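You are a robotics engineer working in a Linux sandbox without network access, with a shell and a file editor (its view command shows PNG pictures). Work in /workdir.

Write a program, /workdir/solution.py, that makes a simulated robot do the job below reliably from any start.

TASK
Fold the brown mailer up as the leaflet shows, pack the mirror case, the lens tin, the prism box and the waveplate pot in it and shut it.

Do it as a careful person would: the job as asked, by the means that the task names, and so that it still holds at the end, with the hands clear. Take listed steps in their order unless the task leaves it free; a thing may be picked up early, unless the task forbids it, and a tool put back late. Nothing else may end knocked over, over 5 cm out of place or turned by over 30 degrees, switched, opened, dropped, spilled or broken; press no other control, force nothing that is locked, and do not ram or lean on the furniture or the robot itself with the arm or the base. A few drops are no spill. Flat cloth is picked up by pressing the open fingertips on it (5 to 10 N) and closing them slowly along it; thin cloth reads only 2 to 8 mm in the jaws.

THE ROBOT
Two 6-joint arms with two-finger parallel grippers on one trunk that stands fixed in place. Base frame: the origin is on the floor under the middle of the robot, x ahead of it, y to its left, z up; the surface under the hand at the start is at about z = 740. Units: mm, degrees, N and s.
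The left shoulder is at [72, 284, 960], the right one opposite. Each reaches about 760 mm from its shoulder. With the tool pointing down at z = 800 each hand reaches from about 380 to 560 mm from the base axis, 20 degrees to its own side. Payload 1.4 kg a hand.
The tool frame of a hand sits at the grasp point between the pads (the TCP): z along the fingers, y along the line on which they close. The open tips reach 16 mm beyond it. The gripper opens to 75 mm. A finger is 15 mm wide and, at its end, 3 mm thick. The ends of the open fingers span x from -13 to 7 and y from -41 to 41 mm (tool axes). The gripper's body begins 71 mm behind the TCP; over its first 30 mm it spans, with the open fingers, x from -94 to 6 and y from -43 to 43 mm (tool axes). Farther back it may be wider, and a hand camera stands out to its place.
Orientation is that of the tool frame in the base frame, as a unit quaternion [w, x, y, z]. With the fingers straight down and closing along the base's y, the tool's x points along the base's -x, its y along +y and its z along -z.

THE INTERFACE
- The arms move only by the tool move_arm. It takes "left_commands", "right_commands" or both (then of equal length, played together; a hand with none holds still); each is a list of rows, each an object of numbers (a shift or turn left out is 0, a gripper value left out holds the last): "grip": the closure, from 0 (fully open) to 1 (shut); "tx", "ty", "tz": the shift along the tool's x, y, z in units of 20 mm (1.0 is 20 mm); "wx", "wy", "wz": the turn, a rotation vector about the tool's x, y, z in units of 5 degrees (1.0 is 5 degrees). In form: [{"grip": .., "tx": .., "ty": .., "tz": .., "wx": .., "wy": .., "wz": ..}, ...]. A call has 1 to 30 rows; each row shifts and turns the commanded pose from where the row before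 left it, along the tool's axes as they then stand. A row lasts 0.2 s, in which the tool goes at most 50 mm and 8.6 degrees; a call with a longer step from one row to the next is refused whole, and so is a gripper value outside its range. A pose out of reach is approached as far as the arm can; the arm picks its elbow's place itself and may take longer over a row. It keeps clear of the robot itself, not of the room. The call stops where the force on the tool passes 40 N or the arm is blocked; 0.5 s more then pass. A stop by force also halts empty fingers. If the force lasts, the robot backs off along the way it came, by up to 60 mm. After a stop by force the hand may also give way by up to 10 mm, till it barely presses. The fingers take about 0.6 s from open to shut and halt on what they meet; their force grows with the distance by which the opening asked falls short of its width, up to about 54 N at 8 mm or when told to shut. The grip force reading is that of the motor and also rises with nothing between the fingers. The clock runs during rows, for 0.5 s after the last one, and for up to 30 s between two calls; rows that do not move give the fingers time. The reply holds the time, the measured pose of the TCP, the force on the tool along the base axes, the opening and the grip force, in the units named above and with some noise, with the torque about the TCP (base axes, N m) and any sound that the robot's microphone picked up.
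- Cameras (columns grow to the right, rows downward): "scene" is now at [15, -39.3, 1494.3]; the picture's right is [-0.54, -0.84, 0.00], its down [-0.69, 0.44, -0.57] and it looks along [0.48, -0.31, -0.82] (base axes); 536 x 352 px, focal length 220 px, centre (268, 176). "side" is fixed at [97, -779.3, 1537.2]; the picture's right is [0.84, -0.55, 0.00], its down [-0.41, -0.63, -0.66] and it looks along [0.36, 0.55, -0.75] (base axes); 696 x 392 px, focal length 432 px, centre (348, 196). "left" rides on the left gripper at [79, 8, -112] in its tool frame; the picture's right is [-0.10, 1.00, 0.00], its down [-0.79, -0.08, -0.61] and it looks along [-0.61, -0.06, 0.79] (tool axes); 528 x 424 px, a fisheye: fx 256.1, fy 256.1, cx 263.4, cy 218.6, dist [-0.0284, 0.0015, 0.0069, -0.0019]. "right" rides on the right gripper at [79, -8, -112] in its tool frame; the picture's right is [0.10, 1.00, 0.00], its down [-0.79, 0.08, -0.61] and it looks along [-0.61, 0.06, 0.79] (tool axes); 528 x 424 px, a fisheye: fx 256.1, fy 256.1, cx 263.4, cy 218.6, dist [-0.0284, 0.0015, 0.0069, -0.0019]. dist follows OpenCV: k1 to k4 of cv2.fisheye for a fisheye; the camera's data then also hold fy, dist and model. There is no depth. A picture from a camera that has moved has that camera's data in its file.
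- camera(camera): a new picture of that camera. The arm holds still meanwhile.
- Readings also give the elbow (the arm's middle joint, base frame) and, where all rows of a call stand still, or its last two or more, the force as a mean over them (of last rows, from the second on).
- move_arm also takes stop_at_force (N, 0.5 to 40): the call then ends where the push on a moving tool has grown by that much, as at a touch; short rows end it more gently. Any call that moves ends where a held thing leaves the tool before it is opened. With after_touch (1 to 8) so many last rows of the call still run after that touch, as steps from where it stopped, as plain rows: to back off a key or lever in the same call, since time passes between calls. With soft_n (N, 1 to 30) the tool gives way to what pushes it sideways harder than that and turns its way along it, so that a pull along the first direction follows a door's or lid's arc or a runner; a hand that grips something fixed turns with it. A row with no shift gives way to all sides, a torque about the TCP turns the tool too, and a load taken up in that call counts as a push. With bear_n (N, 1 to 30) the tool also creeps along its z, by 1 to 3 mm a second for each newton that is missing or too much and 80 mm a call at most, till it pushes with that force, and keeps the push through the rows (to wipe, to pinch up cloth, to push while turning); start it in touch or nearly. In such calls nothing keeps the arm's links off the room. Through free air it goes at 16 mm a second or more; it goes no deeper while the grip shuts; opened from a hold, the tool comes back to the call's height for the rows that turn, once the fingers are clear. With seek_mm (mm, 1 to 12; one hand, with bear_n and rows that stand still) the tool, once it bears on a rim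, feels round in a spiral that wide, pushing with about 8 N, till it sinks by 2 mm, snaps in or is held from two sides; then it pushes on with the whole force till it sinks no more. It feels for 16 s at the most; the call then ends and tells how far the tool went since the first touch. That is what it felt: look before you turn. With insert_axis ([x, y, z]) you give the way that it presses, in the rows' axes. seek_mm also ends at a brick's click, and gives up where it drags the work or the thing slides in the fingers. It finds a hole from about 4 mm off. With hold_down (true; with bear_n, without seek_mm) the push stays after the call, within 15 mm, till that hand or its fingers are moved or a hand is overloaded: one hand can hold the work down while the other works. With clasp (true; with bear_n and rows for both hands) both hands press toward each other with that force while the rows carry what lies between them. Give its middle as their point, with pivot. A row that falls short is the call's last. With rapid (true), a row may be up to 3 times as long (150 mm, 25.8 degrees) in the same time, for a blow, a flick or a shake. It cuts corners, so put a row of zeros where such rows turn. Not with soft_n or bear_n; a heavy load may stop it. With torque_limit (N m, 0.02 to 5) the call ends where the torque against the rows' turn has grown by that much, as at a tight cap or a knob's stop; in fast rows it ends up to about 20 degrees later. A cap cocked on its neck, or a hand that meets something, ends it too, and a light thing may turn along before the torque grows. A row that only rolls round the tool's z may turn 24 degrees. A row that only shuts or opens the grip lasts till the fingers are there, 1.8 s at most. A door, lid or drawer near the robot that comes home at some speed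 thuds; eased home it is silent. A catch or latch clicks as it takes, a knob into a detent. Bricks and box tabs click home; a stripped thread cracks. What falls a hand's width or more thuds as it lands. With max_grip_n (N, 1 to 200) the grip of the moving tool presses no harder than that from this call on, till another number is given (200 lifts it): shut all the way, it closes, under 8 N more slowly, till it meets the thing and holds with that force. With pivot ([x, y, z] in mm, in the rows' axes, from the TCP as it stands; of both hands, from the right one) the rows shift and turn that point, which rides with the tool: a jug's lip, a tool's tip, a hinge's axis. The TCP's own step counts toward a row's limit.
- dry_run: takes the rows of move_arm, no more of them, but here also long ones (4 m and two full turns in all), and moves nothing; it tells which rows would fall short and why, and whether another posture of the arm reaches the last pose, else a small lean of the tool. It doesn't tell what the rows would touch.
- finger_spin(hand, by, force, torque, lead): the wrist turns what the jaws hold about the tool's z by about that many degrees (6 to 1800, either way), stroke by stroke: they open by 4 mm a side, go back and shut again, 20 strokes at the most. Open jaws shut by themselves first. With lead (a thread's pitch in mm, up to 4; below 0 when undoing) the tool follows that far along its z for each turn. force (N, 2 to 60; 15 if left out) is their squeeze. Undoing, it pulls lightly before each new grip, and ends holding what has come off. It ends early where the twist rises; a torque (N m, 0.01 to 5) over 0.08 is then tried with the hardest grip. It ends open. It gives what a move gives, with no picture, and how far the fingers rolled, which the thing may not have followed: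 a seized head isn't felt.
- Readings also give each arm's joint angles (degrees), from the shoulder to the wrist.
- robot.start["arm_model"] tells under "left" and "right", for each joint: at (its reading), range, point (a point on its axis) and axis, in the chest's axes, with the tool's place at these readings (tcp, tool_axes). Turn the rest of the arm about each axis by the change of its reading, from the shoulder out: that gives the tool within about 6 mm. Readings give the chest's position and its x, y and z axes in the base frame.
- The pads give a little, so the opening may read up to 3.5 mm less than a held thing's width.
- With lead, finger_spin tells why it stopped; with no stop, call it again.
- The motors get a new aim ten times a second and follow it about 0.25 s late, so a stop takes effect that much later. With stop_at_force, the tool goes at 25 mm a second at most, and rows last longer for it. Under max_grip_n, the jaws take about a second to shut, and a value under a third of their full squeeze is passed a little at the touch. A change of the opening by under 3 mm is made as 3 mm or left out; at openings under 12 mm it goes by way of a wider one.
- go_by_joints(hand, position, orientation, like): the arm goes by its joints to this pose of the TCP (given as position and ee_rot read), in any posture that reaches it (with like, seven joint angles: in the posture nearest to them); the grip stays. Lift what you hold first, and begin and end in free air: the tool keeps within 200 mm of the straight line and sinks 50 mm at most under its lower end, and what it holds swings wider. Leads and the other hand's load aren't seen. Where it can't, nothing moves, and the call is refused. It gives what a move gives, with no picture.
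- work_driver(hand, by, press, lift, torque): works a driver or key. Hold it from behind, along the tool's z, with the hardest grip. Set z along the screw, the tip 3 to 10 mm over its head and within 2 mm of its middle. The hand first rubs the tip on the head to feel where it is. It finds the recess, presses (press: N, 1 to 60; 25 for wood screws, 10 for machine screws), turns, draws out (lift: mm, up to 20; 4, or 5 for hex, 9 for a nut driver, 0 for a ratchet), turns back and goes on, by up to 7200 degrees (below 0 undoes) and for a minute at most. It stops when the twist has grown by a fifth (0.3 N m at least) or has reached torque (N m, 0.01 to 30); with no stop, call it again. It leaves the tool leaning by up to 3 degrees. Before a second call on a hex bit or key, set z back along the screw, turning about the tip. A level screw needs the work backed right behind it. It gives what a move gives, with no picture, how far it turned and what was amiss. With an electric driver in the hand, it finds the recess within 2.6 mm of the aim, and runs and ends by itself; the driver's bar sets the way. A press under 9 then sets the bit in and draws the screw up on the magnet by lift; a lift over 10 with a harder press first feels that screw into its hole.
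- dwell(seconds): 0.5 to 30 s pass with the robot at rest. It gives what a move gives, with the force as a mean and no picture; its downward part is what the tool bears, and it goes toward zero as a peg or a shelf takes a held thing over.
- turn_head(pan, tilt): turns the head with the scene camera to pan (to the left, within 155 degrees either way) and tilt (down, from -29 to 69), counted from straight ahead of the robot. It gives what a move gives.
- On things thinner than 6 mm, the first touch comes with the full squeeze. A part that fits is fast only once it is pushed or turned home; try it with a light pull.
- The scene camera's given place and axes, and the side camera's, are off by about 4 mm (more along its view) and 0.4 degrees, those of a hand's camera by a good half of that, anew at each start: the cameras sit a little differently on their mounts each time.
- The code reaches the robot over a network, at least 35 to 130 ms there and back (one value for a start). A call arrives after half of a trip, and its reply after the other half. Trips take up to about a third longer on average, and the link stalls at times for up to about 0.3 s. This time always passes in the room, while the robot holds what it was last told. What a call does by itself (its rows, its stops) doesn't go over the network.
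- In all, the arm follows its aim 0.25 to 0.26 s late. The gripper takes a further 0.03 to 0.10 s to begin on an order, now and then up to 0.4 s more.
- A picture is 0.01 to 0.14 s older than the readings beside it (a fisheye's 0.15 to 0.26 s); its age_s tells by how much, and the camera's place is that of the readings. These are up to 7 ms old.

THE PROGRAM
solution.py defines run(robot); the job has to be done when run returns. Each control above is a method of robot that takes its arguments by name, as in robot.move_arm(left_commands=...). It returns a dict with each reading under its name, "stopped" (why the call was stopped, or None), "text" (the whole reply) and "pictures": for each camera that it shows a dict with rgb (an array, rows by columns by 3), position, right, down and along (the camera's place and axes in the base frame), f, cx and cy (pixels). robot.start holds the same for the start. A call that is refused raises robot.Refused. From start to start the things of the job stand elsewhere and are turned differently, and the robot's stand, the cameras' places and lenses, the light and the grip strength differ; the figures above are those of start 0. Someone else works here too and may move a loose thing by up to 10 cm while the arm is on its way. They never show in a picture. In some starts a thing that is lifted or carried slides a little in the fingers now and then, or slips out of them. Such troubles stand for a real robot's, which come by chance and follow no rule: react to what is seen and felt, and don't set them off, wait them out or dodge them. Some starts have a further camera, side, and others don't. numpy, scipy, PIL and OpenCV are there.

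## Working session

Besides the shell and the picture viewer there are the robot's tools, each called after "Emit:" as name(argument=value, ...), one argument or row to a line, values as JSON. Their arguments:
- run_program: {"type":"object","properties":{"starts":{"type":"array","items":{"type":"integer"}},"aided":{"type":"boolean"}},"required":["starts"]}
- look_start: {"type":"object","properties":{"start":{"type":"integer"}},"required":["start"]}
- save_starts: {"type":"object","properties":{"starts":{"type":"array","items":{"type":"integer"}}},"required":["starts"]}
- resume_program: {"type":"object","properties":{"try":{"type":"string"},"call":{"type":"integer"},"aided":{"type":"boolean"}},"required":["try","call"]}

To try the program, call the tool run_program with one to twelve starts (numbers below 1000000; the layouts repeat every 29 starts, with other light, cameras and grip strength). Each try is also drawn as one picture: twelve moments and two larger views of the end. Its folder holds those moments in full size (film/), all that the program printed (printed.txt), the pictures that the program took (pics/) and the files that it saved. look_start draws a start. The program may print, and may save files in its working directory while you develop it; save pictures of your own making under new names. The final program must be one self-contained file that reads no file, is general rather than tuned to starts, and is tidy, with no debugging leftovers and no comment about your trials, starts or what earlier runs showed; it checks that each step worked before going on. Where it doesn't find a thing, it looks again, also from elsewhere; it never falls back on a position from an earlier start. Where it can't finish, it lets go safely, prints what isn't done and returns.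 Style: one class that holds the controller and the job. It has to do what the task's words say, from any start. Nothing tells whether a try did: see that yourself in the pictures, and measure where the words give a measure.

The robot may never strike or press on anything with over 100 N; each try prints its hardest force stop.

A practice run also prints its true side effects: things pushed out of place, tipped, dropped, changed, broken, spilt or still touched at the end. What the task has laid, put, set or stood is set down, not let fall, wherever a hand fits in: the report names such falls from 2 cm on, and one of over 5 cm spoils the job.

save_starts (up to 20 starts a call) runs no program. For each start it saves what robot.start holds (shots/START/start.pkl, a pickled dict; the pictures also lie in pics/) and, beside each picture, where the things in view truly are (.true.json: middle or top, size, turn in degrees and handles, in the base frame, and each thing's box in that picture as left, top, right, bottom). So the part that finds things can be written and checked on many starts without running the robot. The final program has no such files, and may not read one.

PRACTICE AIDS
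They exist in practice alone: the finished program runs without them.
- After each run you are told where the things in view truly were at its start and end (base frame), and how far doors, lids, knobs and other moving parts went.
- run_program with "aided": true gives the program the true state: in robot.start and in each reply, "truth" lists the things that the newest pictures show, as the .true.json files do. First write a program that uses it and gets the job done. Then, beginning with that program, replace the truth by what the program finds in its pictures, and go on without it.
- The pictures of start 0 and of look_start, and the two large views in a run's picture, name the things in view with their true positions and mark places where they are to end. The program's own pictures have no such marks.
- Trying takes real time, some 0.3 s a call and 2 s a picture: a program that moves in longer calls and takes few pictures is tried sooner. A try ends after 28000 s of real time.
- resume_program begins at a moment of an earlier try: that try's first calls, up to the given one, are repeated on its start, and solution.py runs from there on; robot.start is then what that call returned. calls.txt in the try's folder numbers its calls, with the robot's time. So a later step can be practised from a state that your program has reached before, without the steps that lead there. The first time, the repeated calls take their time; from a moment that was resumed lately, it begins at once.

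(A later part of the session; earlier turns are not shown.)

```bash
cd /workdir && cat src/c_fold.py
```

```text
    # ------------------------------------------------------------------ holding the mailer

    def assign(self, worker):
        """Mirrors the waypoints for this hand to work on its own side. Gives it and the holding hand."""
        self.side = SIDE[worker]
        return worker, OTHER[worker]

    def hold(self, hand, point, axes, force=15.):
        """Pins the mailer to the table with shut fingertips."""
        self.move({hand: [aim((*point, 110), axes, width=0), aim((*point, 15), axes)]})
        self.move({hand: [aim((*point, 5), axes), aim((*point, 5), axes, (0, 0, -force))]}, mm=5)

    def rise(self, *hands, height=110.):
        """Takes the load off the fingertips and lifts them straight up."""
        paths = {}
        for hand in hands:
            tool = self.true_chain(hand, self.arms[hand].joints)[0]
            x, y, z = apply(tool, (0, 0, TIP))
            paths[hand] = [aim((x, y, level), tool[:3, :3]) for level in (z + 3, max(TABLE + height, z + 3))]
        self.move(paths, WORLD)

    @staticmethod
    def pinching(height=35., force=(0, 0, 0), width=0., y=-67.):
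        """The waypoint of the hand that holds the mailer by its front wall."""
        return aim((-68, y, height), lean(0, -10, -1), force, width)

    def pinch(self, hand):
        self.move({hand: [self.pinching(120, width=44, y=-72)]}, swing=True)
        self.move({hand: [self.pinching(width=44)]})
        self.move({hand: [self.pinching()]}, still=3)
        self.note('pinch', hand)
        return self.now[hand + '_width'] > .8

    def unpinch(self, hand):
        self.move({hand: [self.pinching()]})
        self.move({hand: [self.pinching(width=30)]}, still=2)
        self.move({hand: [self.pinching(120, width=30)]})

    def withdraw(self, hand):
        """Takes a hand that is above the mailer over to its own side."""
        self.move({hand: [aim((SIDE[hand] * self.side * 230, -60, 150), lean(90))]}, swing=True)

    def carry(self, hand, goal):
        """Slides the mailer, which a hand holds by its front wall, to a place [x, y, yaw]."""
        start = np.r_[self.mailer[:2, 3], yaw_of(self.mailer)]
        change = np.r_[goal[:2] - start[:2], wrap(goal[2] - start[2])]
        mirror = np.diag([self.side, 1., 1., 1.])
        path = [self.pinching() for _ in range(8)]
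        for i, point in enumerate(path):
            point.pose = inverse(self.work()) @ flat(*start + change * (i + 1) / 8) @ mirror @ point.pose
        self.move({hand: path}, mm=20, degrees=4, still=1)
        self.mailer = flat(*goal)

    # ------------------------------------------------------------------ folding

    def loosen_walls(self, worker):
        """Creases the front and back walls a little, so that fingertips fit under both ends of the blank."""
        worker, holder = self.assign(worker)

        def holding(pull=0., press=17.):
            return aim((-10, 105, 5), lean(0, 0, 25), (0, -pull, -press))

        def lifting(angle, push=0., lift=0., radius=195.4, down=0.):
            point, normal, along = swept((-35, 66.4, 1.5), (0, -1, 0), angle, radius)
            return aim(point, lean(0, 0, angle / 2 - 12), lift * normal - push * along - (0, 0, down), 30, -15)

        def hooking(tilt, angle, radius, slant, push):
            hinge = swept((-35, 66.4, 1.5), (0, -1, 0), tilt, 132.8)[0]
            point, normal, _ = swept(hinge, (0, -1, 0), tilt + angle, radius, 4)
            return aim(point, lean(0, 0, slant), push * normal, 0)

        self.move({worker: [lifting(4, radius=204)]})
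        self.move({worker: [lifting(0, radius=201), lifting(0, radius=201, down=3), lifting(0, 4, down=3),
                            lifting(0, 8, down=1)], holder: [holding()] * 3 + [holding(4)]}, mm=4, still=1)
        self.move({worker: [lifting(angle, 8, min(2, .7 + angle / 9)) for angle in (4, 8, 16, 24, 30)]}, mm=8)
        self.note('lift', worker)
        self.move({worker: [lifting(22, 6, 1.2), lifting(14, 4, .6), lifting(7, 2), lifting(7, radius=215)],
                   holder: [holding(3), holding()]}, mm=12)
        self.move({worker: [aim((-35, y, z), lean(0, 0, -52), width=0) for y, z in ((-150, 25), (-142, 5), (-116, 5))]},
                  mm=12)
        hook = ((15, 3, 46, -52, 1.2), (25, 10, 45, -52, 3), (25, 30, 45, -55, 5), (25, 50, 47, -50, 5),
                (25, 62, 48, -45, 5))
        self.move({worker: [hooking(*row) for row in hook], holder: [holding(row[-1] / 2) for row in hook]}, mm=12)
        self.note('hook', worker)
        self.move({worker: [hooking(20, 45, 48, -50, 1.5), hooking(6, 32, 48, -55, 0), hooking(6, 25, 90, -55, 0)],
                   holder: [holding()]}, mm=15)
        self.rise(holder, height=30)
        self.rise(worker, height=90)

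    def fold_back_wall(self, holder):
        """Overfolds the back wall, with the lid on it, so that it springs back to upright."""
        holder, worker = self.assign(holder)

        def pushing(angle, radius, slant, push, inward=0.):
            point, normal, along = swept((0, 66.4, 1.5), (0, 1, 0), angle, radius, 4)
            return aim(point, lean(0, 0, slant), push * normal - inward * along, 0)

        self.move({worker: [aim((0, 340, 80), lean(0, 0, 50))]})
        self.hold(holder, (-30, -15), lean(0, 0, -38), 17)
        self.move({worker: [aim((0, y, z), lean(0, 0, 55)) for y, z in ((335, 25), (330, 5), (303, 5))]}, mm=12)
        self.move({worker: [pushing(*row) for row in (
            (12, 236, 55, .6), (22, 232, 55, 1), (35, 228, 57, 1.2), (50, 215, 60, 1.2), (65, 190, 60, 1.4),
            (75, 130, 55, 1.9), (82, 50, 48, 4), (100, 50, 38, 5), (120, 50, 30, 5), (130, 50, 25, 5, 1))]}, mm=17)
        self.note('BW 130', worker)
        self.move({holder: [aim((-30, y, z), lean(0, 0, slant)) for y, z, slant in (
            (-15, 6, -38), (-25, 22, -40), (-140, 95, -45), (-260, 120, -35))]}, mm=25)
        self.move({worker: [pushing(142, 50, 20, 7, 1.5), pushing(152, 50, 18, 8, 1.5)]}, mm=12)
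        self.call('dwell', seconds=20)
        self.note('BW max', worker)
        self.move({worker: [pushing(*row) for row in (
            (140, 50, 20, 4, 1), (120, 50, 30, 2.5, 1), (100, 50, 35, 1), (85, 50, 45, 0), (65, 62, 50, 0))]}, mm=15)
        self.move({worker: [aim((0, 170, 80), lean(0, 0, 40)), aim((-30, 150, 280), lean(0, -25, 25))]})
        self.note('BW rest')

    def fold_front_wall(self, worker):
        worker, holder = self.assign(worker)

        def pushing(angle, radius, slant, push):
            point, normal, _ = swept((10, -66.4, 1.5), (0, -1, 0), angle, radius, 4)
            return aim(point, lean(0, 0, slant), push * normal, 0)

        self.move({holder: [aim((-30, -10, 280), lean(0, -25, 10)), aim((-30, -10, 200), lean(0, -10, 5))]})
        self.hold(holder, (-30, 6), lean(0, 0, 5), 19)
        self.move({worker: [aim((10, y, z), lean(0, 0, -52), width=0) for y, z in ((-160, 50), (-145, 6), (-115, 6))]},
                  mm=20)
        self.move({worker: [pushing(*row) for row in (
            (35, 52, -55, 3), (60, 52, -52, 5), (90, 54, -42, 5), (120, 54, -42, 5), (150, 54, -42, 8))]}, mm=12)
        self.call('dwell', seconds=20)
        self.note('FW max', worker, holder)
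        self.move({worker: [pushing(130, 54, -42, 3), pushing(100, 54, -42, 1.5), pushing(70, 54, -45, 0),
                            aim((60, -200, 130), lean(0, 0, -35))]}, mm=15)
        self.rise(holder, height=110)
        self.note('FW rest')

    def fold_ears(self, worker):
        """Overfolds the two ears of one side, so that they spring back to square."""
        def pushing(end, angle, heading, x, y, behind, push=1.5):
            along, normal = polar(angle) * (1, -end), polar(angle)[::-1] * (-1, -end)
            point = (104.8, end * 66.4) + 45 * along - behind * normal
            return aim((*point, 26), lean(heading, x, y), (*push * normal, 0), 0)

        self.move({worker: [aim((215, 60, 110), lean(50, 36, 5), width=0)]}, swing=True)
        self.move({worker: [aim((200, 110, 50), lean(50, 36, 5)), pushing(1, -38, 54, 36, 6, 7, 0)]})
        self.move({worker: [pushing(1, *row) for row in (
            (0, 51, 38, 0, 7), (30, 49, 37, 0, 8), (60, 36, 37, -10, 9), (90, 35, 35, -15, 9),
            (125, 20, 24, -20, 8), (148, 16, 22, -26, 7))]}, mm=12)
        self.call('dwell', seconds=10)
        self.note('back ear', worker)
        self.move({worker: [pushing(1, 125, 20, 24, -20, 8, .7), pushing(1, 95, 35, 35, -15, 9, 0),
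                            pushing(1, 70, 36, 37, -10, 9, 0), aim((200, -10, 90), lean(35, 25, -10))]}, mm=20)
        self.move({worker: [aim((150, -105, 90), lean(30, 5, -14)), pushing(-1, -38, 30, 5, -14, 8, 0)]})
        self.move({worker: [pushing(-1, *row) for row in (
            (0, 36, 3, -15, 6), (45, 35, 14, -14, 7), (90, 35, 20, 0, 9), (125, 30, 20, 7, 8),
            (146, 27, 20, 9, 7))]}, mm=12)
        self.call('dwell', seconds=10)
        self.note('front ear', worker)
        self.move({worker: [pushing(-1, 125, 30, 20, 7, 8, .7), pushing(-1, 95, 35, 20, 0, 9, 0),
                            pushing(-1, 70, 35, 18, -5, 9, 0), aim((200, -30, 120), lean(45, 10, 0))]}, mm=20)

    @staticmethod
    def rolling(point, x, y, width=0., force=(0, 0, 0)):
        """A waypoint for the inner fingertip of a hand that straddles a side wall."""
        return aim(point, lean(90, x, y), force, width, width / 2)

    def outer_wall(self, angle, radius, x, y, push):
        point, normal, _ = swept((108.2, -10, 1.5), (1, 0, 0), angle, radius, 4)
        return self.rolling(point, x, y, 0, push * normal)

    def raise_side(self, worker, holder):
        """Tips the mailer up by its front wall, slips a fingertip under a side flap and raises that."""
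        self.move({worker: [self.rolling((275, -15, 70), 52, -5)]}, swing=True)
        self.move({holder: [self.pinching(), self.pinching(62, y=-63)],
                   worker: [self.rolling((265, -15, z), 52, -5) for z in (30, 6)]}, mm=15, still=1)
        self.move({worker: [self.rolling((233, -15, 6), 52, -5)],
                   holder: [self.pinching(62, (.7, 0, 0), y=-63)]}, mm=12)
        self.note('under', worker, holder)
        self.move({holder: [self.pinching(force=(1.5, 0, 0)), self.pinching(force=(1.5, 0, -16))],
                   worker: [self.outer_wall(12, 122, 52, -5, .8)]}, mm=8)
        self.note('down', worker, holder)
        self.move({worker: [self.outer_wall(*row, 1.3) for row in (
            (25, 120, 50, -5), (45, 117, 42, -10), (70, 110, 30, -15), (88, 105, 20, -20))]}, mm=12)
        self.note('O up', worker)
        self.move({worker: [self.outer_wall(70, 112, 30, -15, .6), self.outer_wall(45, 120, 42, -10, 0),
                            self.rolling((250, 0, 120), 40, 0)]}, mm=20)

    def square_back_wall(self, worker):
        """Nudges the lid forward by its wing till the back wall is upright; friction in the crease keeps it so."""
        def behind(x, y, push=0.):
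            return aim((x, y, 112), lean(90, 42, -6), (0, -push, 0), 0)

        self.move({worker: [behind(215, 60), behind(190, 122), behind(128, 122)]})
        self.move({worker: [behind(128, 70, .5)]}, mm=10, still=3)
        self.note('nudge', worker)
        self.move({worker: [behind(128, 80), behind(128, 100)]}, mm=4)
        self.move({worker: [behind(200, 100), behind(240, 20)]}, mm=25)

    def roll_side(self, worker):
        """Stands an outer wall up, rolls the inner wall over the ears and pulls its tabs into their slots."""
        def topping(angle, behind, width, push):
            point, normal, _ = swept((108.2, -3, 64.5), (1, 0, 0), angle, 33, behind)
            return self.rolling(point, 20, -20, width, push * normal)

        def lowering(angle, slant, radius, push, margin):
            point, normal, _ = swept((101.4, -3, 64.5), (1, 0, 0), angle, radius, 1.5)
            return self.rolling(point, slant, -20, (110 + margin - point[0]) / polar(slant)[0], (0, 0, push * normal[2]))

        def squeezing(height, pull=0., width=None, x=104.8):
            return aim((x, -3, height), lean(90, 0, -20), (0, 0, -pull), width)

        self.move({worker: [self.outer_wall(30, 115, 42, -10, 0)]})
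        self.move({worker: [self.outer_wall(*row) for row in (
            (55, 108, 38, -12, .8), (72, 102, 30, -15, 1.4), (89, 96, 20, -20, 1.8))]}, mm=12)
        self.move({worker: [topping(*row) for row in (
            (100, 4, 0, 3.5), (120, 4, 30, 4), (145, 3.5, 56, 4), (165, 3, 56, 4), (182, 2, 56, 4))]}, mm=6, still=1)
        self.note('T', worker)
        self.move({worker: [lowering(*row) for row in (
            (200, 17, 35, 4, 5), (220, 10, 42, 3, 4), (235, 5, 52, 2, 4), (242, 0, 59, 1, 4))]}, mm=5, still=1)
        self.note('I', worker)
        self.move({worker: [squeezing(14, 0, 24, 98)]}, still=2)
        self.move({worker: [squeezing(17, 0, 8)]}, still=6)
        self.note('pinch', worker)
        self.move({worker: [squeezing(*row) for row in ((14, 5), (12, 9), (10, 13), (8, 17))]}, mm=1, still=2)
        self.note('drag', worker)
        self.move({worker: [squeezing(10), squeezing(10, 0, 25)]}, still=3)
        self.move({worker: [aim((104.8, -35, 110), lean(90, 0, -20))]})

    def hold_floor(self, holder):
        self.move({holder: [aim((-42, -30, 130), lean(0, -14, -4), width=0)]}, swing=True)
        self.hold(holder, (-42, -24), lean(0, -14, -4), 19)

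    def hold_wall(self, holder):
        """Pins the mailer by the top of a side wall, clear of the lid's way."""
        def pressing(height, force=0.):
            return aim((-105.5, -5, height), lean(90, -30, -5), (0, 0, -force), 0)

        self.move({holder: [aim((-150, -40, 130), lean(90, -30, -5), width=0)]}, swing=True)
        self.move({holder: [pressing(85)]})
        self.move({holder: [pressing(68), pressing(68, 26)]}, mm=5)

    def fold_wing(self, worker):
        """Overfolds a wing of the upright lid, so that it springs back to just past square."""
        def pushing(angle, heading, x, y, push, behind=4.):
            cos, sin = polar(angle)
            point = (96.6 + 38 * cos + behind * sin, 68 - 2.5 * push * cos - 38 * sin + behind * cos, 104)
            return aim(point, lean(heading, x, y), (-push * sin, -push * cos, 0), 0)

        self.move({worker: [aim((215, 20, 120), lean(65, 45, 0), width=0)]}, swing=True)
        self.move({worker: [aim((180, 88, 108), lean(65, 50, 8)), pushing(-20, 65, 50, 10, 0)]})
        self.move({worker: [pushing(*row) for row in (
            (0, 65, 50, 12, 2.5), (30, 65, 50, 14, 3.8), (60, 60, 50, 12, 3.8), (90, 55, 48, 5, 3.8),
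            (120, 40, 48, -3, 3.8), (150, 22, 46, -18, 3.8), (168, 13, 40, -33, 4, 3))]}, mm=8)
        self.call('dwell', seconds=8)
        self.note('wing max', worker)
        self.move({worker: [pushing(150, 22, 46, -18, 2.5), pushing(120, 40, 48, -3, .8), pushing(85, 55, 48, 5, 0),
                            aim((200, -10, 130), lean(60, 40, 0))]}, mm=15)

    def fold_tuck(self, worker):
        """Takes the tuck flap by its faces and folds it, while the lid bends back out of the way."""
        def gripping(lid, tuck, width, depth=33., pull=0.):
            hinge, normal, _ = swept((20, 68, 64.5), (0, 1, 0), 90 + lid, 129.6)
            point = swept(hinge, (0, 1, 0), 90 + lid + tuck, depth)[0]
            return aim(point, turn(lid + tuck) @ lean(180, 45), -pull * normal, width)

        above = gripping(0, 0, 60, 80)
        self.move({worker: [aim((200, 0, 250), lean(130, 40, 0), width=60)]}, swing=True)
        self.move({worker: [above, gripping(0, 0, 60)]})
        self.move({worker: [gripping(0, 0, 0)]}, still=3)
        self.note('tuck grip', worker)
        self.move({worker: [gripping(-.41 * tuck, tuck, 0, pull=3) for tuck in (15, 40, 65, 90, 110)]}, mm=10, degrees=4,
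                  still=3)
        self.note('tuck max', worker)
        self.move({worker: [gripping(-35, 85, 0, pull=1.5), gripping(-22, 60, 0)]}, mm=10)
        self.move({worker: [gripping(-22, 60, 40)]}, still=2)
        self.move({worker: [gripping(-22, 60, 40, 85), aim((220, 20, 230), lean(130, 40, 0))]})

    def shut_lid(self, worker):
        """Draws the lid down with one fingertip, while the other keeps the tuck flap folded till it is inside."""
        def hooking(lid, inset, out, tilt, width, push=0., behind=1.5, squeeze=0.):
            point, normal, along = swept((0, 68, 64.5), (0, 1, 0), 90 + lid, 129.6 - inset, behind)
            axes = turn(tilt) @ lean(180, out)
            return aim(point - 7 * axes[:, 0], axes, push * normal - squeeze * along, width, -width / 2)

        def spanning(lid, tuck, push, squeeze):
            ahead, below = 42 * polar(tuck)
            rise = np.degrees(np.arcsin(below / 52))
            return hooking(lid, 52 * polar(rise)[0] - ahead, 25, lid - 90 + rise, 52, push, squeeze=squeeze)

        self.move({worker: [aim((200, 60, 280), lean(150, 40, 0), width=75)]}, swing=True)
        self.move({worker: [hooking(-22, -45, 45, 0, 75, behind=12), hooking(-22, 12, 45, 0, 75, behind=12)]})
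        self.guide({worker: [hooking(*row) for row in (
            (-5, 16, 40, 0, 75, 1), (20, 16, 32, -5, 75, 1.8), (46, 15, 27, -12, 75, 1.8), (46, 15, 27, -12, 52, 1.8))]
            + [spanning(*row) for row in (
                (47, 75, 1.5, 2.5), (49, 95, 1.2, 4), (52, 110, 1.2, 5), (62, 112, 1.2, 5), (71, 108, 1.2, 5))]},
            (0, 1, 1), mm=8, degrees=4)
        self.move({worker: [spanning(71, 100, 0, 0), aim((0, -45, 150), lean(180, 25, -15), width=60)]}, mm=10)

    def press_lid(self, worker):
        def pressing(y, height, force=0.):
            return aim((0, y, height), lean(150, 15, -5), (0, 0, -force), 0)

        self.move({worker: [pressing(-40, 160)]}, swing=True)
        self.move({worker: [pressing(-45, 100, 3), pressing(-50, 68, 5), pressing(-50, 68, 8)]}, mm=8, still=2)
        self.note('pressed', worker)
        self.rise(worker, height=140)
```

```bash
cd /workdir && cat src/d_see.py src/e_things.py
```

```text
    # ------------------------------------------------------------------ the scene camera

    def glance(self):
        """A picture from the scene camera, with the camera's true pose."""
        picture = self.call('camera', camera='scene')['pictures']['scene']
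        return picture, camera_pose(picture) @ shift(self.eye_error)

    def hidden(self, camera, low, shape, step):
        """The part of a top view of the table that the robot hides."""
        mask = np.zeros(shape, np.uint8)
        mask[:, :max(0, int((cast(camera, np.array(PLATE))[0] - low[0]) / step))] = 1
        for hand in HANDS:
            tool, points, _ = self.true_chain(hand, self.read_joints(hand))
            half = self.now[hand + '_width'] / 2
            gripper = apply(tool, [(-44, 0, -200), (-44, 0, -90), (84, 0, -116), (0, 0, -120), (-30, -half - 15, -55),
                                   (-30, half + 15, -55), (0, -half, 5), (0, half, 5)])
            links = [(points[1], points[2], 55), (points[2], points[3], 55), (points[3], points[4], 60),
                     (points[4], points[5], 60), (points[5], gripper[0], 60), (gripper[0], gripper[1], 62),
                     (gripper[2], gripper[3], 24), (gripper[4], gripper[5], 42), (gripper[4], gripper[6], 24),
                     (gripper[5], gripper[7], 24)]
            for first, second, radius in links:
                for point in np.linspace(first, second, 8):
                    scale = (camera[2, 3] - TABLE) / (camera[2, 3] - point[2])
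                    middle = ((cast(camera, point) - low) / step).round().astype(int)
                    cv2.circle(mask, middle.tolist(), int(radius * scale / step), 1, -1)
        return mask > 0

    def card_view(self, picture, camera, low, size, step):
        """A top view of how much each spot looks like brown card, and where it shows either card or table."""
        image = top_view(picture, camera, low, size, step)
        light = image.mean(-1)
        seen = (light > 12) & ~self.hidden(camera, low, light.shape, step)
        warmth = (image[..., 0] - image[..., 2]) / (image[..., 0] + image[..., 2])
        lit = seen & (light > .6 * np.percentile(light[seen], 70))
        rough = warmth - np.percentile(warmth[lit], 30)
        table = lit & ~grow(blur(rough, 4 / step) > .1, 12 / step) & (rough > -.1)
        local = [blur(values * table, 50 / step) / (blur(table, 50 / step) + 1e-6) for values in (warmth, light)]
        warmth -= local[0]
        card = np.clip(warmth / np.median(warmth[lit & (warmth > .1)]), 0, 1)
        for x, y, radius in self.clutter + [(*place[:2], 45) for place in self.things.values()]:
            rows, columns = np.ogrid[:len(seen), :len(seen[0])]
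            seen &= np.hypot(low[0] + step * columns - x, low[1] + step * rows - y) > radius
        dark = blur(light, 3 / step) < .5 * local[1]
        return card, seen & ~grow(dark & ~grow(card > .6, 8 / step), 8 / step)

    @staticmethod
    def silhouette(camera, frame, angles, low, shape, step):
        """The mailer as the camera sees it against the table, in a top view."""
        mask = np.zeros((shape[0] * 3, shape[1] * 3), np.uint8)
        for corners in panel_corners(angles).values():
            fill(mask, (cast(camera, apply(frame, corners)) - low) / step * 3 + 1, 255)
        return cv2.resize(mask, shape[::-1], interpolation=cv2.INTER_AREA) / np.float32(255)

    def search_mailer(self, picture, camera, yaws):
        """Finds the mailer's place roughly, anywhere on the table, at one of these yaws."""
        low, step = np.array([-200., -900.]), 6.
        card, seen = self.card_view(picture, camera, low, (1300, 1800), step)
        evidence, best = ((2 * card - 1) * seen).astype(np.float32), []
        for yaw in yaws:
            middle = apply(self.mailer, MIDDLE)[:2]
            frame = flat(*middle, yaw) @ pose(np.negative(MIDDLE))
            template = self.silhouette(camera, frame, self.angles, middle - 390, (130, 130), step)
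            _, score, _, corner = cv2.minMaxLoc(cv2.matchTemplate(evidence, template, cv2.TM_CCORR))
            best.append((score, yaw, *(frame[:2, 3] + low + np.multiply(corner, step) + 390 - middle)))
        _, yaw, x, y = max(best)
        self.mailer = flat(x, y, yaw)

    def fit_mailer(self, picture, camera, spreads):
        """Fits the mailer's silhouette. spreads names what may change: creases, 'place' or the 'camera'.

        Takes the result over if it covers the card that is seen, and tells whether it does.
        """
        step, low = 2., self.mailer[:2, 3] + 40 * self.mailer[:2, 1] - 380
        card, seen = self.card_view(picture, camera, low, (760, 760), step)
        creases = [name for name in spreads if name in PANELS]
        spread = np.r_[np.full(3, spreads.get('place', 0.)), np.multiply((4, 4, 6, .4, .4, .4), spreads.get('camera', 0.)),
                       [spreads[name] for name in creases], 1]
        nudges = np.r_[1, 1, .4, 1, 1, 3, .08, .08, .3, [.4 if name in ('back wall', 'lid') else 1.5 for name in creases], 0]
        free = np.flatnonzero(spread)

        def state(values):
            angles = {name: self.angles.get(name, 0) + value for name, value in zip(creases, values[9:])}
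            return self.mailer @ shift([*values[:2], 0, 0, 0, values[2]]), {**self.angles, **angles}

        def drawn(values):
            frame, angles = state(values)
            return self.silhouette(camera, inverse(camera @ shift(values[3:9]) @ inverse(camera)) @ frame, angles,
                                   low, card.shape, step)

        def missed(values, sigma):
            model = drawn(values)
            edge = np.hypot(*np.gradient(blur(model, 1), step))
            return model, edge, blur((card - blur(model, 1) - values[-1] * edge) * seen, sigma)

        def cost(values, miss, limit):
            return limit ** 2 * np.arctan((miss / limit) ** 2).sum() + ((values[free] / spread[free]) ** 2).sum()

        values = np.zeros(len(spread))
        for sigma, limit in [(8, 1), (8, 1), (5, .5), (5, .5), (3, .3), (2, .3), (1.5, .2), (1, .2), (1, .2)]:
            model, edge, miss = missed(values, sigma)
            changes = [(drawn(values + nudges * (np.arange(len(values)) == i)) - model) / nudges[i] for i in free[:-1]]
            slopes = np.array([blur(blur(change, 1) * seen, sigma) for change in changes] + [blur(edge * seen, sigma)])
            slopes, prior = slopes.reshape(len(free), -1), 1 / spread[free] ** 2
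            weighted = slopes / (1 + (miss.ravel() / limit) ** 4)
            stride = np.zeros(len(values))
            stride[free] = np.linalg.solve(weighted @ slopes.T + np.diag(prior), weighted @ miss.ravel() - prior * values[free])
            values = min((values + share * stride for share in (0, .3, 1, 1.8)),
                         key=lambda tried: cost(tried, missed(tried, sigma)[2], limit))
        self.bias = values[-1]
        model = drawn(values) > .5
        rim = grow(model, 5) & grow(~model, 5) & seen
        self.fitness = (np.mean((model == (card > .5))[rim]), rim.sum())
        if self.fitness[0] < .8:
            return False
        self.mailer, self.angles = state(values)
        self.eye_error = self.eye_error + values[3:9]
        return True

    def locate(self, **spreads):
        """Finds the mailer again. Names the creases that may have changed, with how many degrees they may be off."""
        spreads = {'place': 10, **{name.replace('_', ' '): spread for name, spread in spreads.items()}}
        picture, camera = self.glance()
        if not self.fit_mailer(picture, camera, spreads):
            self.search_mailer(picture, camera, yaw_of(self.mailer) + np.arange(-40, 41, 4))
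            if not self.fit_mailer(picture, camera, spreads):
                raise RuntimeError('the mailer is not to be seen as it should be')

    def survey(self):
        """Finds the flat blank, the things and the bare part of the table."""
        self.call('turn_head', pan=0, tilt=60)
        self.home()
        picture, camera = self.glance()
        self.mailer = flat(420, 0, 0)
        self.search_mailer(picture, camera, range(0, 360, 4))
        if not self.fit_mailer(picture, camera, {'place': 20}):
            raise RuntimeError('the flat mailer is not to be seen')
        self.lies.append([*self.mailer[:2, 3], yaw_of(self.mailer)])

        card, seen = self.card_view(picture, camera, MAP_LOW, MAP_SIZE, MAP_STEP)
        blank = grow(self.silhouette(camera, self.mailer, {}, MAP_LOW, card.shape, MAP_STEP) > 0, 12 / MAP_STEP)
        count, patches = cv2.connectedComponents(((card > .5) & seen & ~blank).astype(np.uint8))
        for patch in range(1, count):
            (x, y), radius = cv2.minEnclosingCircle(np.argwhere(patches == patch)[:, ::-1].astype(np.float32))
            x, y = MAP_LOW + MAP_STEP * np.array([x, y])
            if x > 600 and abs(y) < 450 and radius > 3:
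                self.clutter.append((x, y, MAP_STEP * radius + 8))
        light = np.log(blur(top_view(picture, camera, MAP_LOW, MAP_SIZE, MAP_STEP).mean(-1), 1.2))
        self.smooth = (np.hypot(*np.gradient(light, MAP_STEP)) < .006) & seen | blank
        self.blank = blank

    # ------------------------------------------------------------------ the things

    @staticmethod
    def match_thing(picture, camera, name, middle, reach, step, taken=(), level=TABLE):
        """The best match for a thing within reach of a middle and away from taken places: score, [x, y, yaw]."""
        low, level = np.subtract(middle, reach + 40), level + HEIGHT
        image = np.log(blur(top_view(picture, camera, low, [2 * reach + 80] * 2, step, level), .7))
        drift = cast(camera, np.array([*middle, level - HEIGHT]), level) - middle
        length, width, is_round = THINGS[name][:3]
        yaws = np.arange(0, 90 if length == width else 180, 15 if is_round or reach > 150 else 5)
        templates = [thing_template(name, yaw, drift, step) for yaw in yaws]
        scores = np.array([cv2.matchTemplate(image, template, cv2.TM_CCOEFF_NORMED) for template in templates])
        low = low + step * (len(templates[0]) - 1) / 2
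        x, y = np.meshgrid(*[start + step * np.arange(count) for start, count in zip(low, scores.shape[:0:-1])])
        allowed = (x > 170) & (x < 780)
        for place in taken:
            allowed &= np.hypot(x - place[0], y - place[1]) > 36
        best = np.array(np.unravel_index((scores * allowed).argmax(), scores.shape))
        peak, between = scores[tuple(best)], np.zeros(3)
        for axis, offset in enumerate(np.eye(3, dtype=int)):
            before, after = (scores[tuple((best + sign * offset) % scores.shape)] for sign in (-1, 1))
            between[axis] = np.clip((after - before) / (2 * max(2 * peak - before - after, 1e-6)), -.5, .5)
        yaw, row, column = best + between
        return peak, np.array([low[0] + step * column, low[1] + step * row, yaw * yaws[1]])

    def match_things(self, picture, camera, names, taken=()):
        """Searches the whole table for these things. Gives the score and the place of each."""
        taken, found = list(taken), {}
        while len(found) < len(names):
            matches = []
            for name in set(names) - set(found):
                for y in (-350, 350):
                    place = self.match_thing(picture, camera, name, np.array([480, y]), 350, 3., taken)[1]
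                    matches.append((*self.match_thing(picture, camera, name, place[:2], 8, 1.5, taken), name))
            score, place, name = max(matches, key=lambda match: match[0])
            found[name] = score, place
            taken.append(place)
        return found

    def find_things(self):
        """Looks over the table for the things that are not packed; one that the arms may hide is sought again."""
        names = [name for name in THINGS if name not in self.packed]
        taken = [apply(self.mailer, (*place[:2], 0)) for place in self.packed.values()]
        self.home()
        found = self.match_things(*self.glance(), names, taken)
        if min(score for score, _ in found.values()) < .72:
            self.move({hand: [aim((330, -SIDE[hand] * 130, 1050), lean(0))] for hand in HANDS}, WORLD, swing=True)
            again = self.match_things(*self.glance(), names, taken)
            found = {name: max(found[name], again[name], key=lambda match: match[0]) for name in names}
            self.home()
        self.things = {name: place for name, (score, place) in found.items() if score > .6}
        self.note('things %s' % {name: round(float(score), 2) for name, (score, place) in found.items()})

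    @staticmethod
    def holding(place, heading, pitch, height, width=None):
        """The waypoint of a hand round a thing, leant back by a pitch, with its fingertips at a height."""
        return aim((*place[:2], TABLE + height), turn(z=heading) @ lean(0, -pitch), width=width)

    def grasp(self, hand, name, place, pitches):
        """The best heading and pitch at which a hand takes a thing at a place, or None."""
        length, width, is_round = THINGS[name][:3]
        bearing = self.facing(hand, place)[0]
        turns = np.arange(0, 360, 15 if is_round else 90 if length == width else 180)
        headings = sorted(wrap(turns + (0 if is_round else place[2] - bearing)), key=abs) + bearing
        others = [footprint(other, lie).astype(np.float32) for other, lie in self.things.items() if other != name]
        for pitch in pitches:
            for heading in headings:
                fingers = [place[:2] + along * polar(heading) + across * (width / 2 + 14) * polar(heading + 90)
                           for along in (-10, 0, 10) for across in (-1, 1)]
                if (all(cv2.pointPolygonTest(other, finger.tolist(), True) < -7 for other in others for finger in fingers)
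                        and all(self.reaches(hand, self.holding(place, heading, pitch, height)) for height in (7, 90))):
                    return heading, pitch
        return None

    def pick(self, hand, name, pitches):
        """Looks at a thing from close by and lifts it a little. Gives the heading and the pitch, or None."""
        width, place, moved = THINGS[name][1], self.things[name], np.inf
        for _ in range(4):
            grasp = self.grasp(hand, name, place, pitches)
            if grasp is None:
                return None
            if moved < 25:
                break
            self.move({hand: [self.holding(place, *grasp, 90, 75)]}, WORLD, swing=moved == np.inf, still=1)
            others = [lie for other, lie in self.things.items() if other != name]
            score, seen = self.match_thing(*self.look(hand), name, place[:2], 30, 1., others)
            self.note(f'see {name} {score:.2f} {seen - place}', thing=(name, seen))
            if score < .6:
                return None
            moved, place = np.hypot(*(seen - place)[:2]), seen
        self.things[name] = place
        self.move({hand: [self.holding(place, *grasp, 40, min(75, width + 24))]}, WORLD)
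        self.guide({hand: [self.holding(place, *grasp, 28)]}, (1, 1, 1), WORLD)
        self.move({hand: [self.holding(place, *grasp, 8)]}, WORLD, mm=10, still=1)
        self.note('down', hand, frame=WORLD)
        if self.tool(hand)[2] @ (0, 0, TIP, 1) < TABLE + 15:
            self.move({hand: [self.holding(place, *grasp, 8, 0)]}, WORLD, still=3)
            self.carrying = True
            if self.holds(hand, name) and self.move({hand: [self.holding(place, *grasp, 36)]}, WORLD, mm=15):
                return grasp
        self.let_go(hand, width)
        return None

    def holds(self, hand, name):
        return abs(self.now[hand + '_width'] - THINGS[name][1] + 1.5) < 5

    def let_go(self, hand, width):
        """Opens a hand a little wider than a thing and lifts it straight up."""
        self.carrying = False
        here = self.true_chain(hand, self.arms[hand].joints)[0]
        self.move({hand: [aim(apply(here, (0, 0, TIP)), here[:3, :3], width=width + 7)]}, WORLD, still=3)
        self.rise(hand, height=40)

    def crowded(self, goal):
        """The part of the table's map that the mailer and the low hands sweep, on the way to this lie and after."""
        start = np.r_[apply(self.mailer, MIDDLE)[:2], yaw_of(self.mailer)]
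        end = np.r_[apply(flat(*goal), MIDDLE)[:2], start[2] + wrap(goal[2] - start[2])]
        blank = np.concatenate(list(panel_corners({}).values()))
        shapes = [apply(flat(*lie) @ pose(np.negative(MIDDLE)), blank) for lie in np.linspace(start, end, 12)]
        shapes.append(apply(flat(*goal), [(x, y, 0) for x in (-110, 110) for y in (-230, 410)]))
        shapes.append(apply(flat(*UPRIGHT), [(x, y, 0) for x in (-350, 350) for y in (-30, 100)]))
        shapes.append(apply(flat(*UPRIGHT), np.c_[260 * polar(np.arange(0, 360, 15)).T, np.zeros(24)]))
        mask = np.zeros(self.smooth.shape, np.uint8)
        for shape in shapes:
            fill(mask, (shape[:, :2] - MAP_LOW) / MAP_STEP)
        return mask > 0

    def bare_table(self):
        """The part of the table's map where a thing can be set down."""
        smooth = self.smooth.astype(np.uint8)
        for place in self.things.values():
            cv2.circle(smooth, ((place[:2] - MAP_LOW) / MAP_STEP).astype(int).tolist(), int(52 / MAP_STEP), 1, -1)
        patches = cv2.connectedComponents((~grow(smooth == 0, 40 / MAP_STEP)).astype(np.uint8))[1]
        return patches == np.bincount(patches[self.blank])[1:].argmax() + 1

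    def nearer_hand(self, name):
        return min(HANDS, key=lambda hand: self.facing(hand, self.things[name])[1])

    def is_ready(self, name, crowded):
        """Whether a thing lies out of the way, where a hand can take it as it is to be packed."""
        place = self.things[name]
        column, row = ((place[:2] - MAP_LOW) / MAP_STEP).astype(int)
        return (not grow(crowded, 36 / MAP_STEP)[row, column]
                and self.grasp(self.nearer_hand(name), name, place, [SLOTS[name][3]]) is not None)

    def set_aside(self, name, crowded):
        """Moves a thing to the nearest bare spot that is out of the way and in easy reach."""
        hand = self.nearer_hand(name)
        spots = MAP_LOW + MAP_STEP * np.argwhere(self.table & ~grow(crowded, 50 / MAP_STEP))[::7, ::-1]
        for other, place in self.things.items():
            spots = spots[(other == name) | (np.hypot(*(spots - place[:2]).T) > 90)]
        distances = self.facing(hand, spots)[1]
        costs = np.hypot(*(spots - self.things[name][:2]).T) + 3 * np.maximum(np.abs(distances - 390) - 60, 0)
        for spot in spots[np.argsort(costs)[:300:3]]:
            place = np.r_[spot, self.facing(hand, spot)[0]]
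            final = self.grasp(hand, name, place, [SLOTS[name][3]])
            if final is not None:
                break
        else:
            raise RuntimeError(f'there is no room for the {name}')
        grasp = self.pick(hand, name, [15, 25, 35, 45])
        if grasp is None:
            return
        path = [self.holding(place, final[0], grasp[1], height) for height in (36, 12)]
        if self.move({hand: path}, WORLD, mm=25):
            self.move({hand: [self.holding(place, final[0], grasp[1], 6)]}, WORLD, mm=4, still=1)
        self.let_go(hand, THINGS[name][1])
        self.rise(hand, height=90)

    def make_room(self, goal):
        """Sets aside the things that are in the way of the folding or hard to reach."""
        self.find_things()
        self.table = self.bare_table()
        for _ in range(10):
            crowded = self.crowded(goal)
            waiting = [name for name in self.things if not self.is_ready(name, crowded)]
            if not waiting:
                return
            self.set_aside(waiting[0], crowded)
            self.rise(*HANDS, height=120)
            self.find_things()

    def put_in(self, name):
        """Takes a thing from the table and sets it down in its place in the mailer."""
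        hand, (x, entry, y, pitch) = self.nearer_hand(name), SLOTS[name]
        self.side = 1

        def placing(x, y, height):
            return aim((x, y, height), lean(90, 0, -pitch))

        if self.pick(hand, name, [pitch]) is None:
            return
        beside = SIDE[hand] * 190
        if (self.move({hand: [placing(beside, -25, 36), placing(beside, -25, 92), placing(x, -25, 92)]}, mm=30)
                and self.move({hand: [placing(x, entry, 45)]}, mm=20)):
            self.guide({hand: [placing(x, entry, 38)]}, (1, 1, 0))
            self.move({hand: [placing(x, entry, 16), placing(x, y, 16), placing(x, y, 9)]}, mm=6, still=1)
            self.note('placed', hand)
        self.let_go(hand, THINGS[name][1])
        self.move({hand: [placing(x, -25, 100), placing(beside, -25, 110)]})
```

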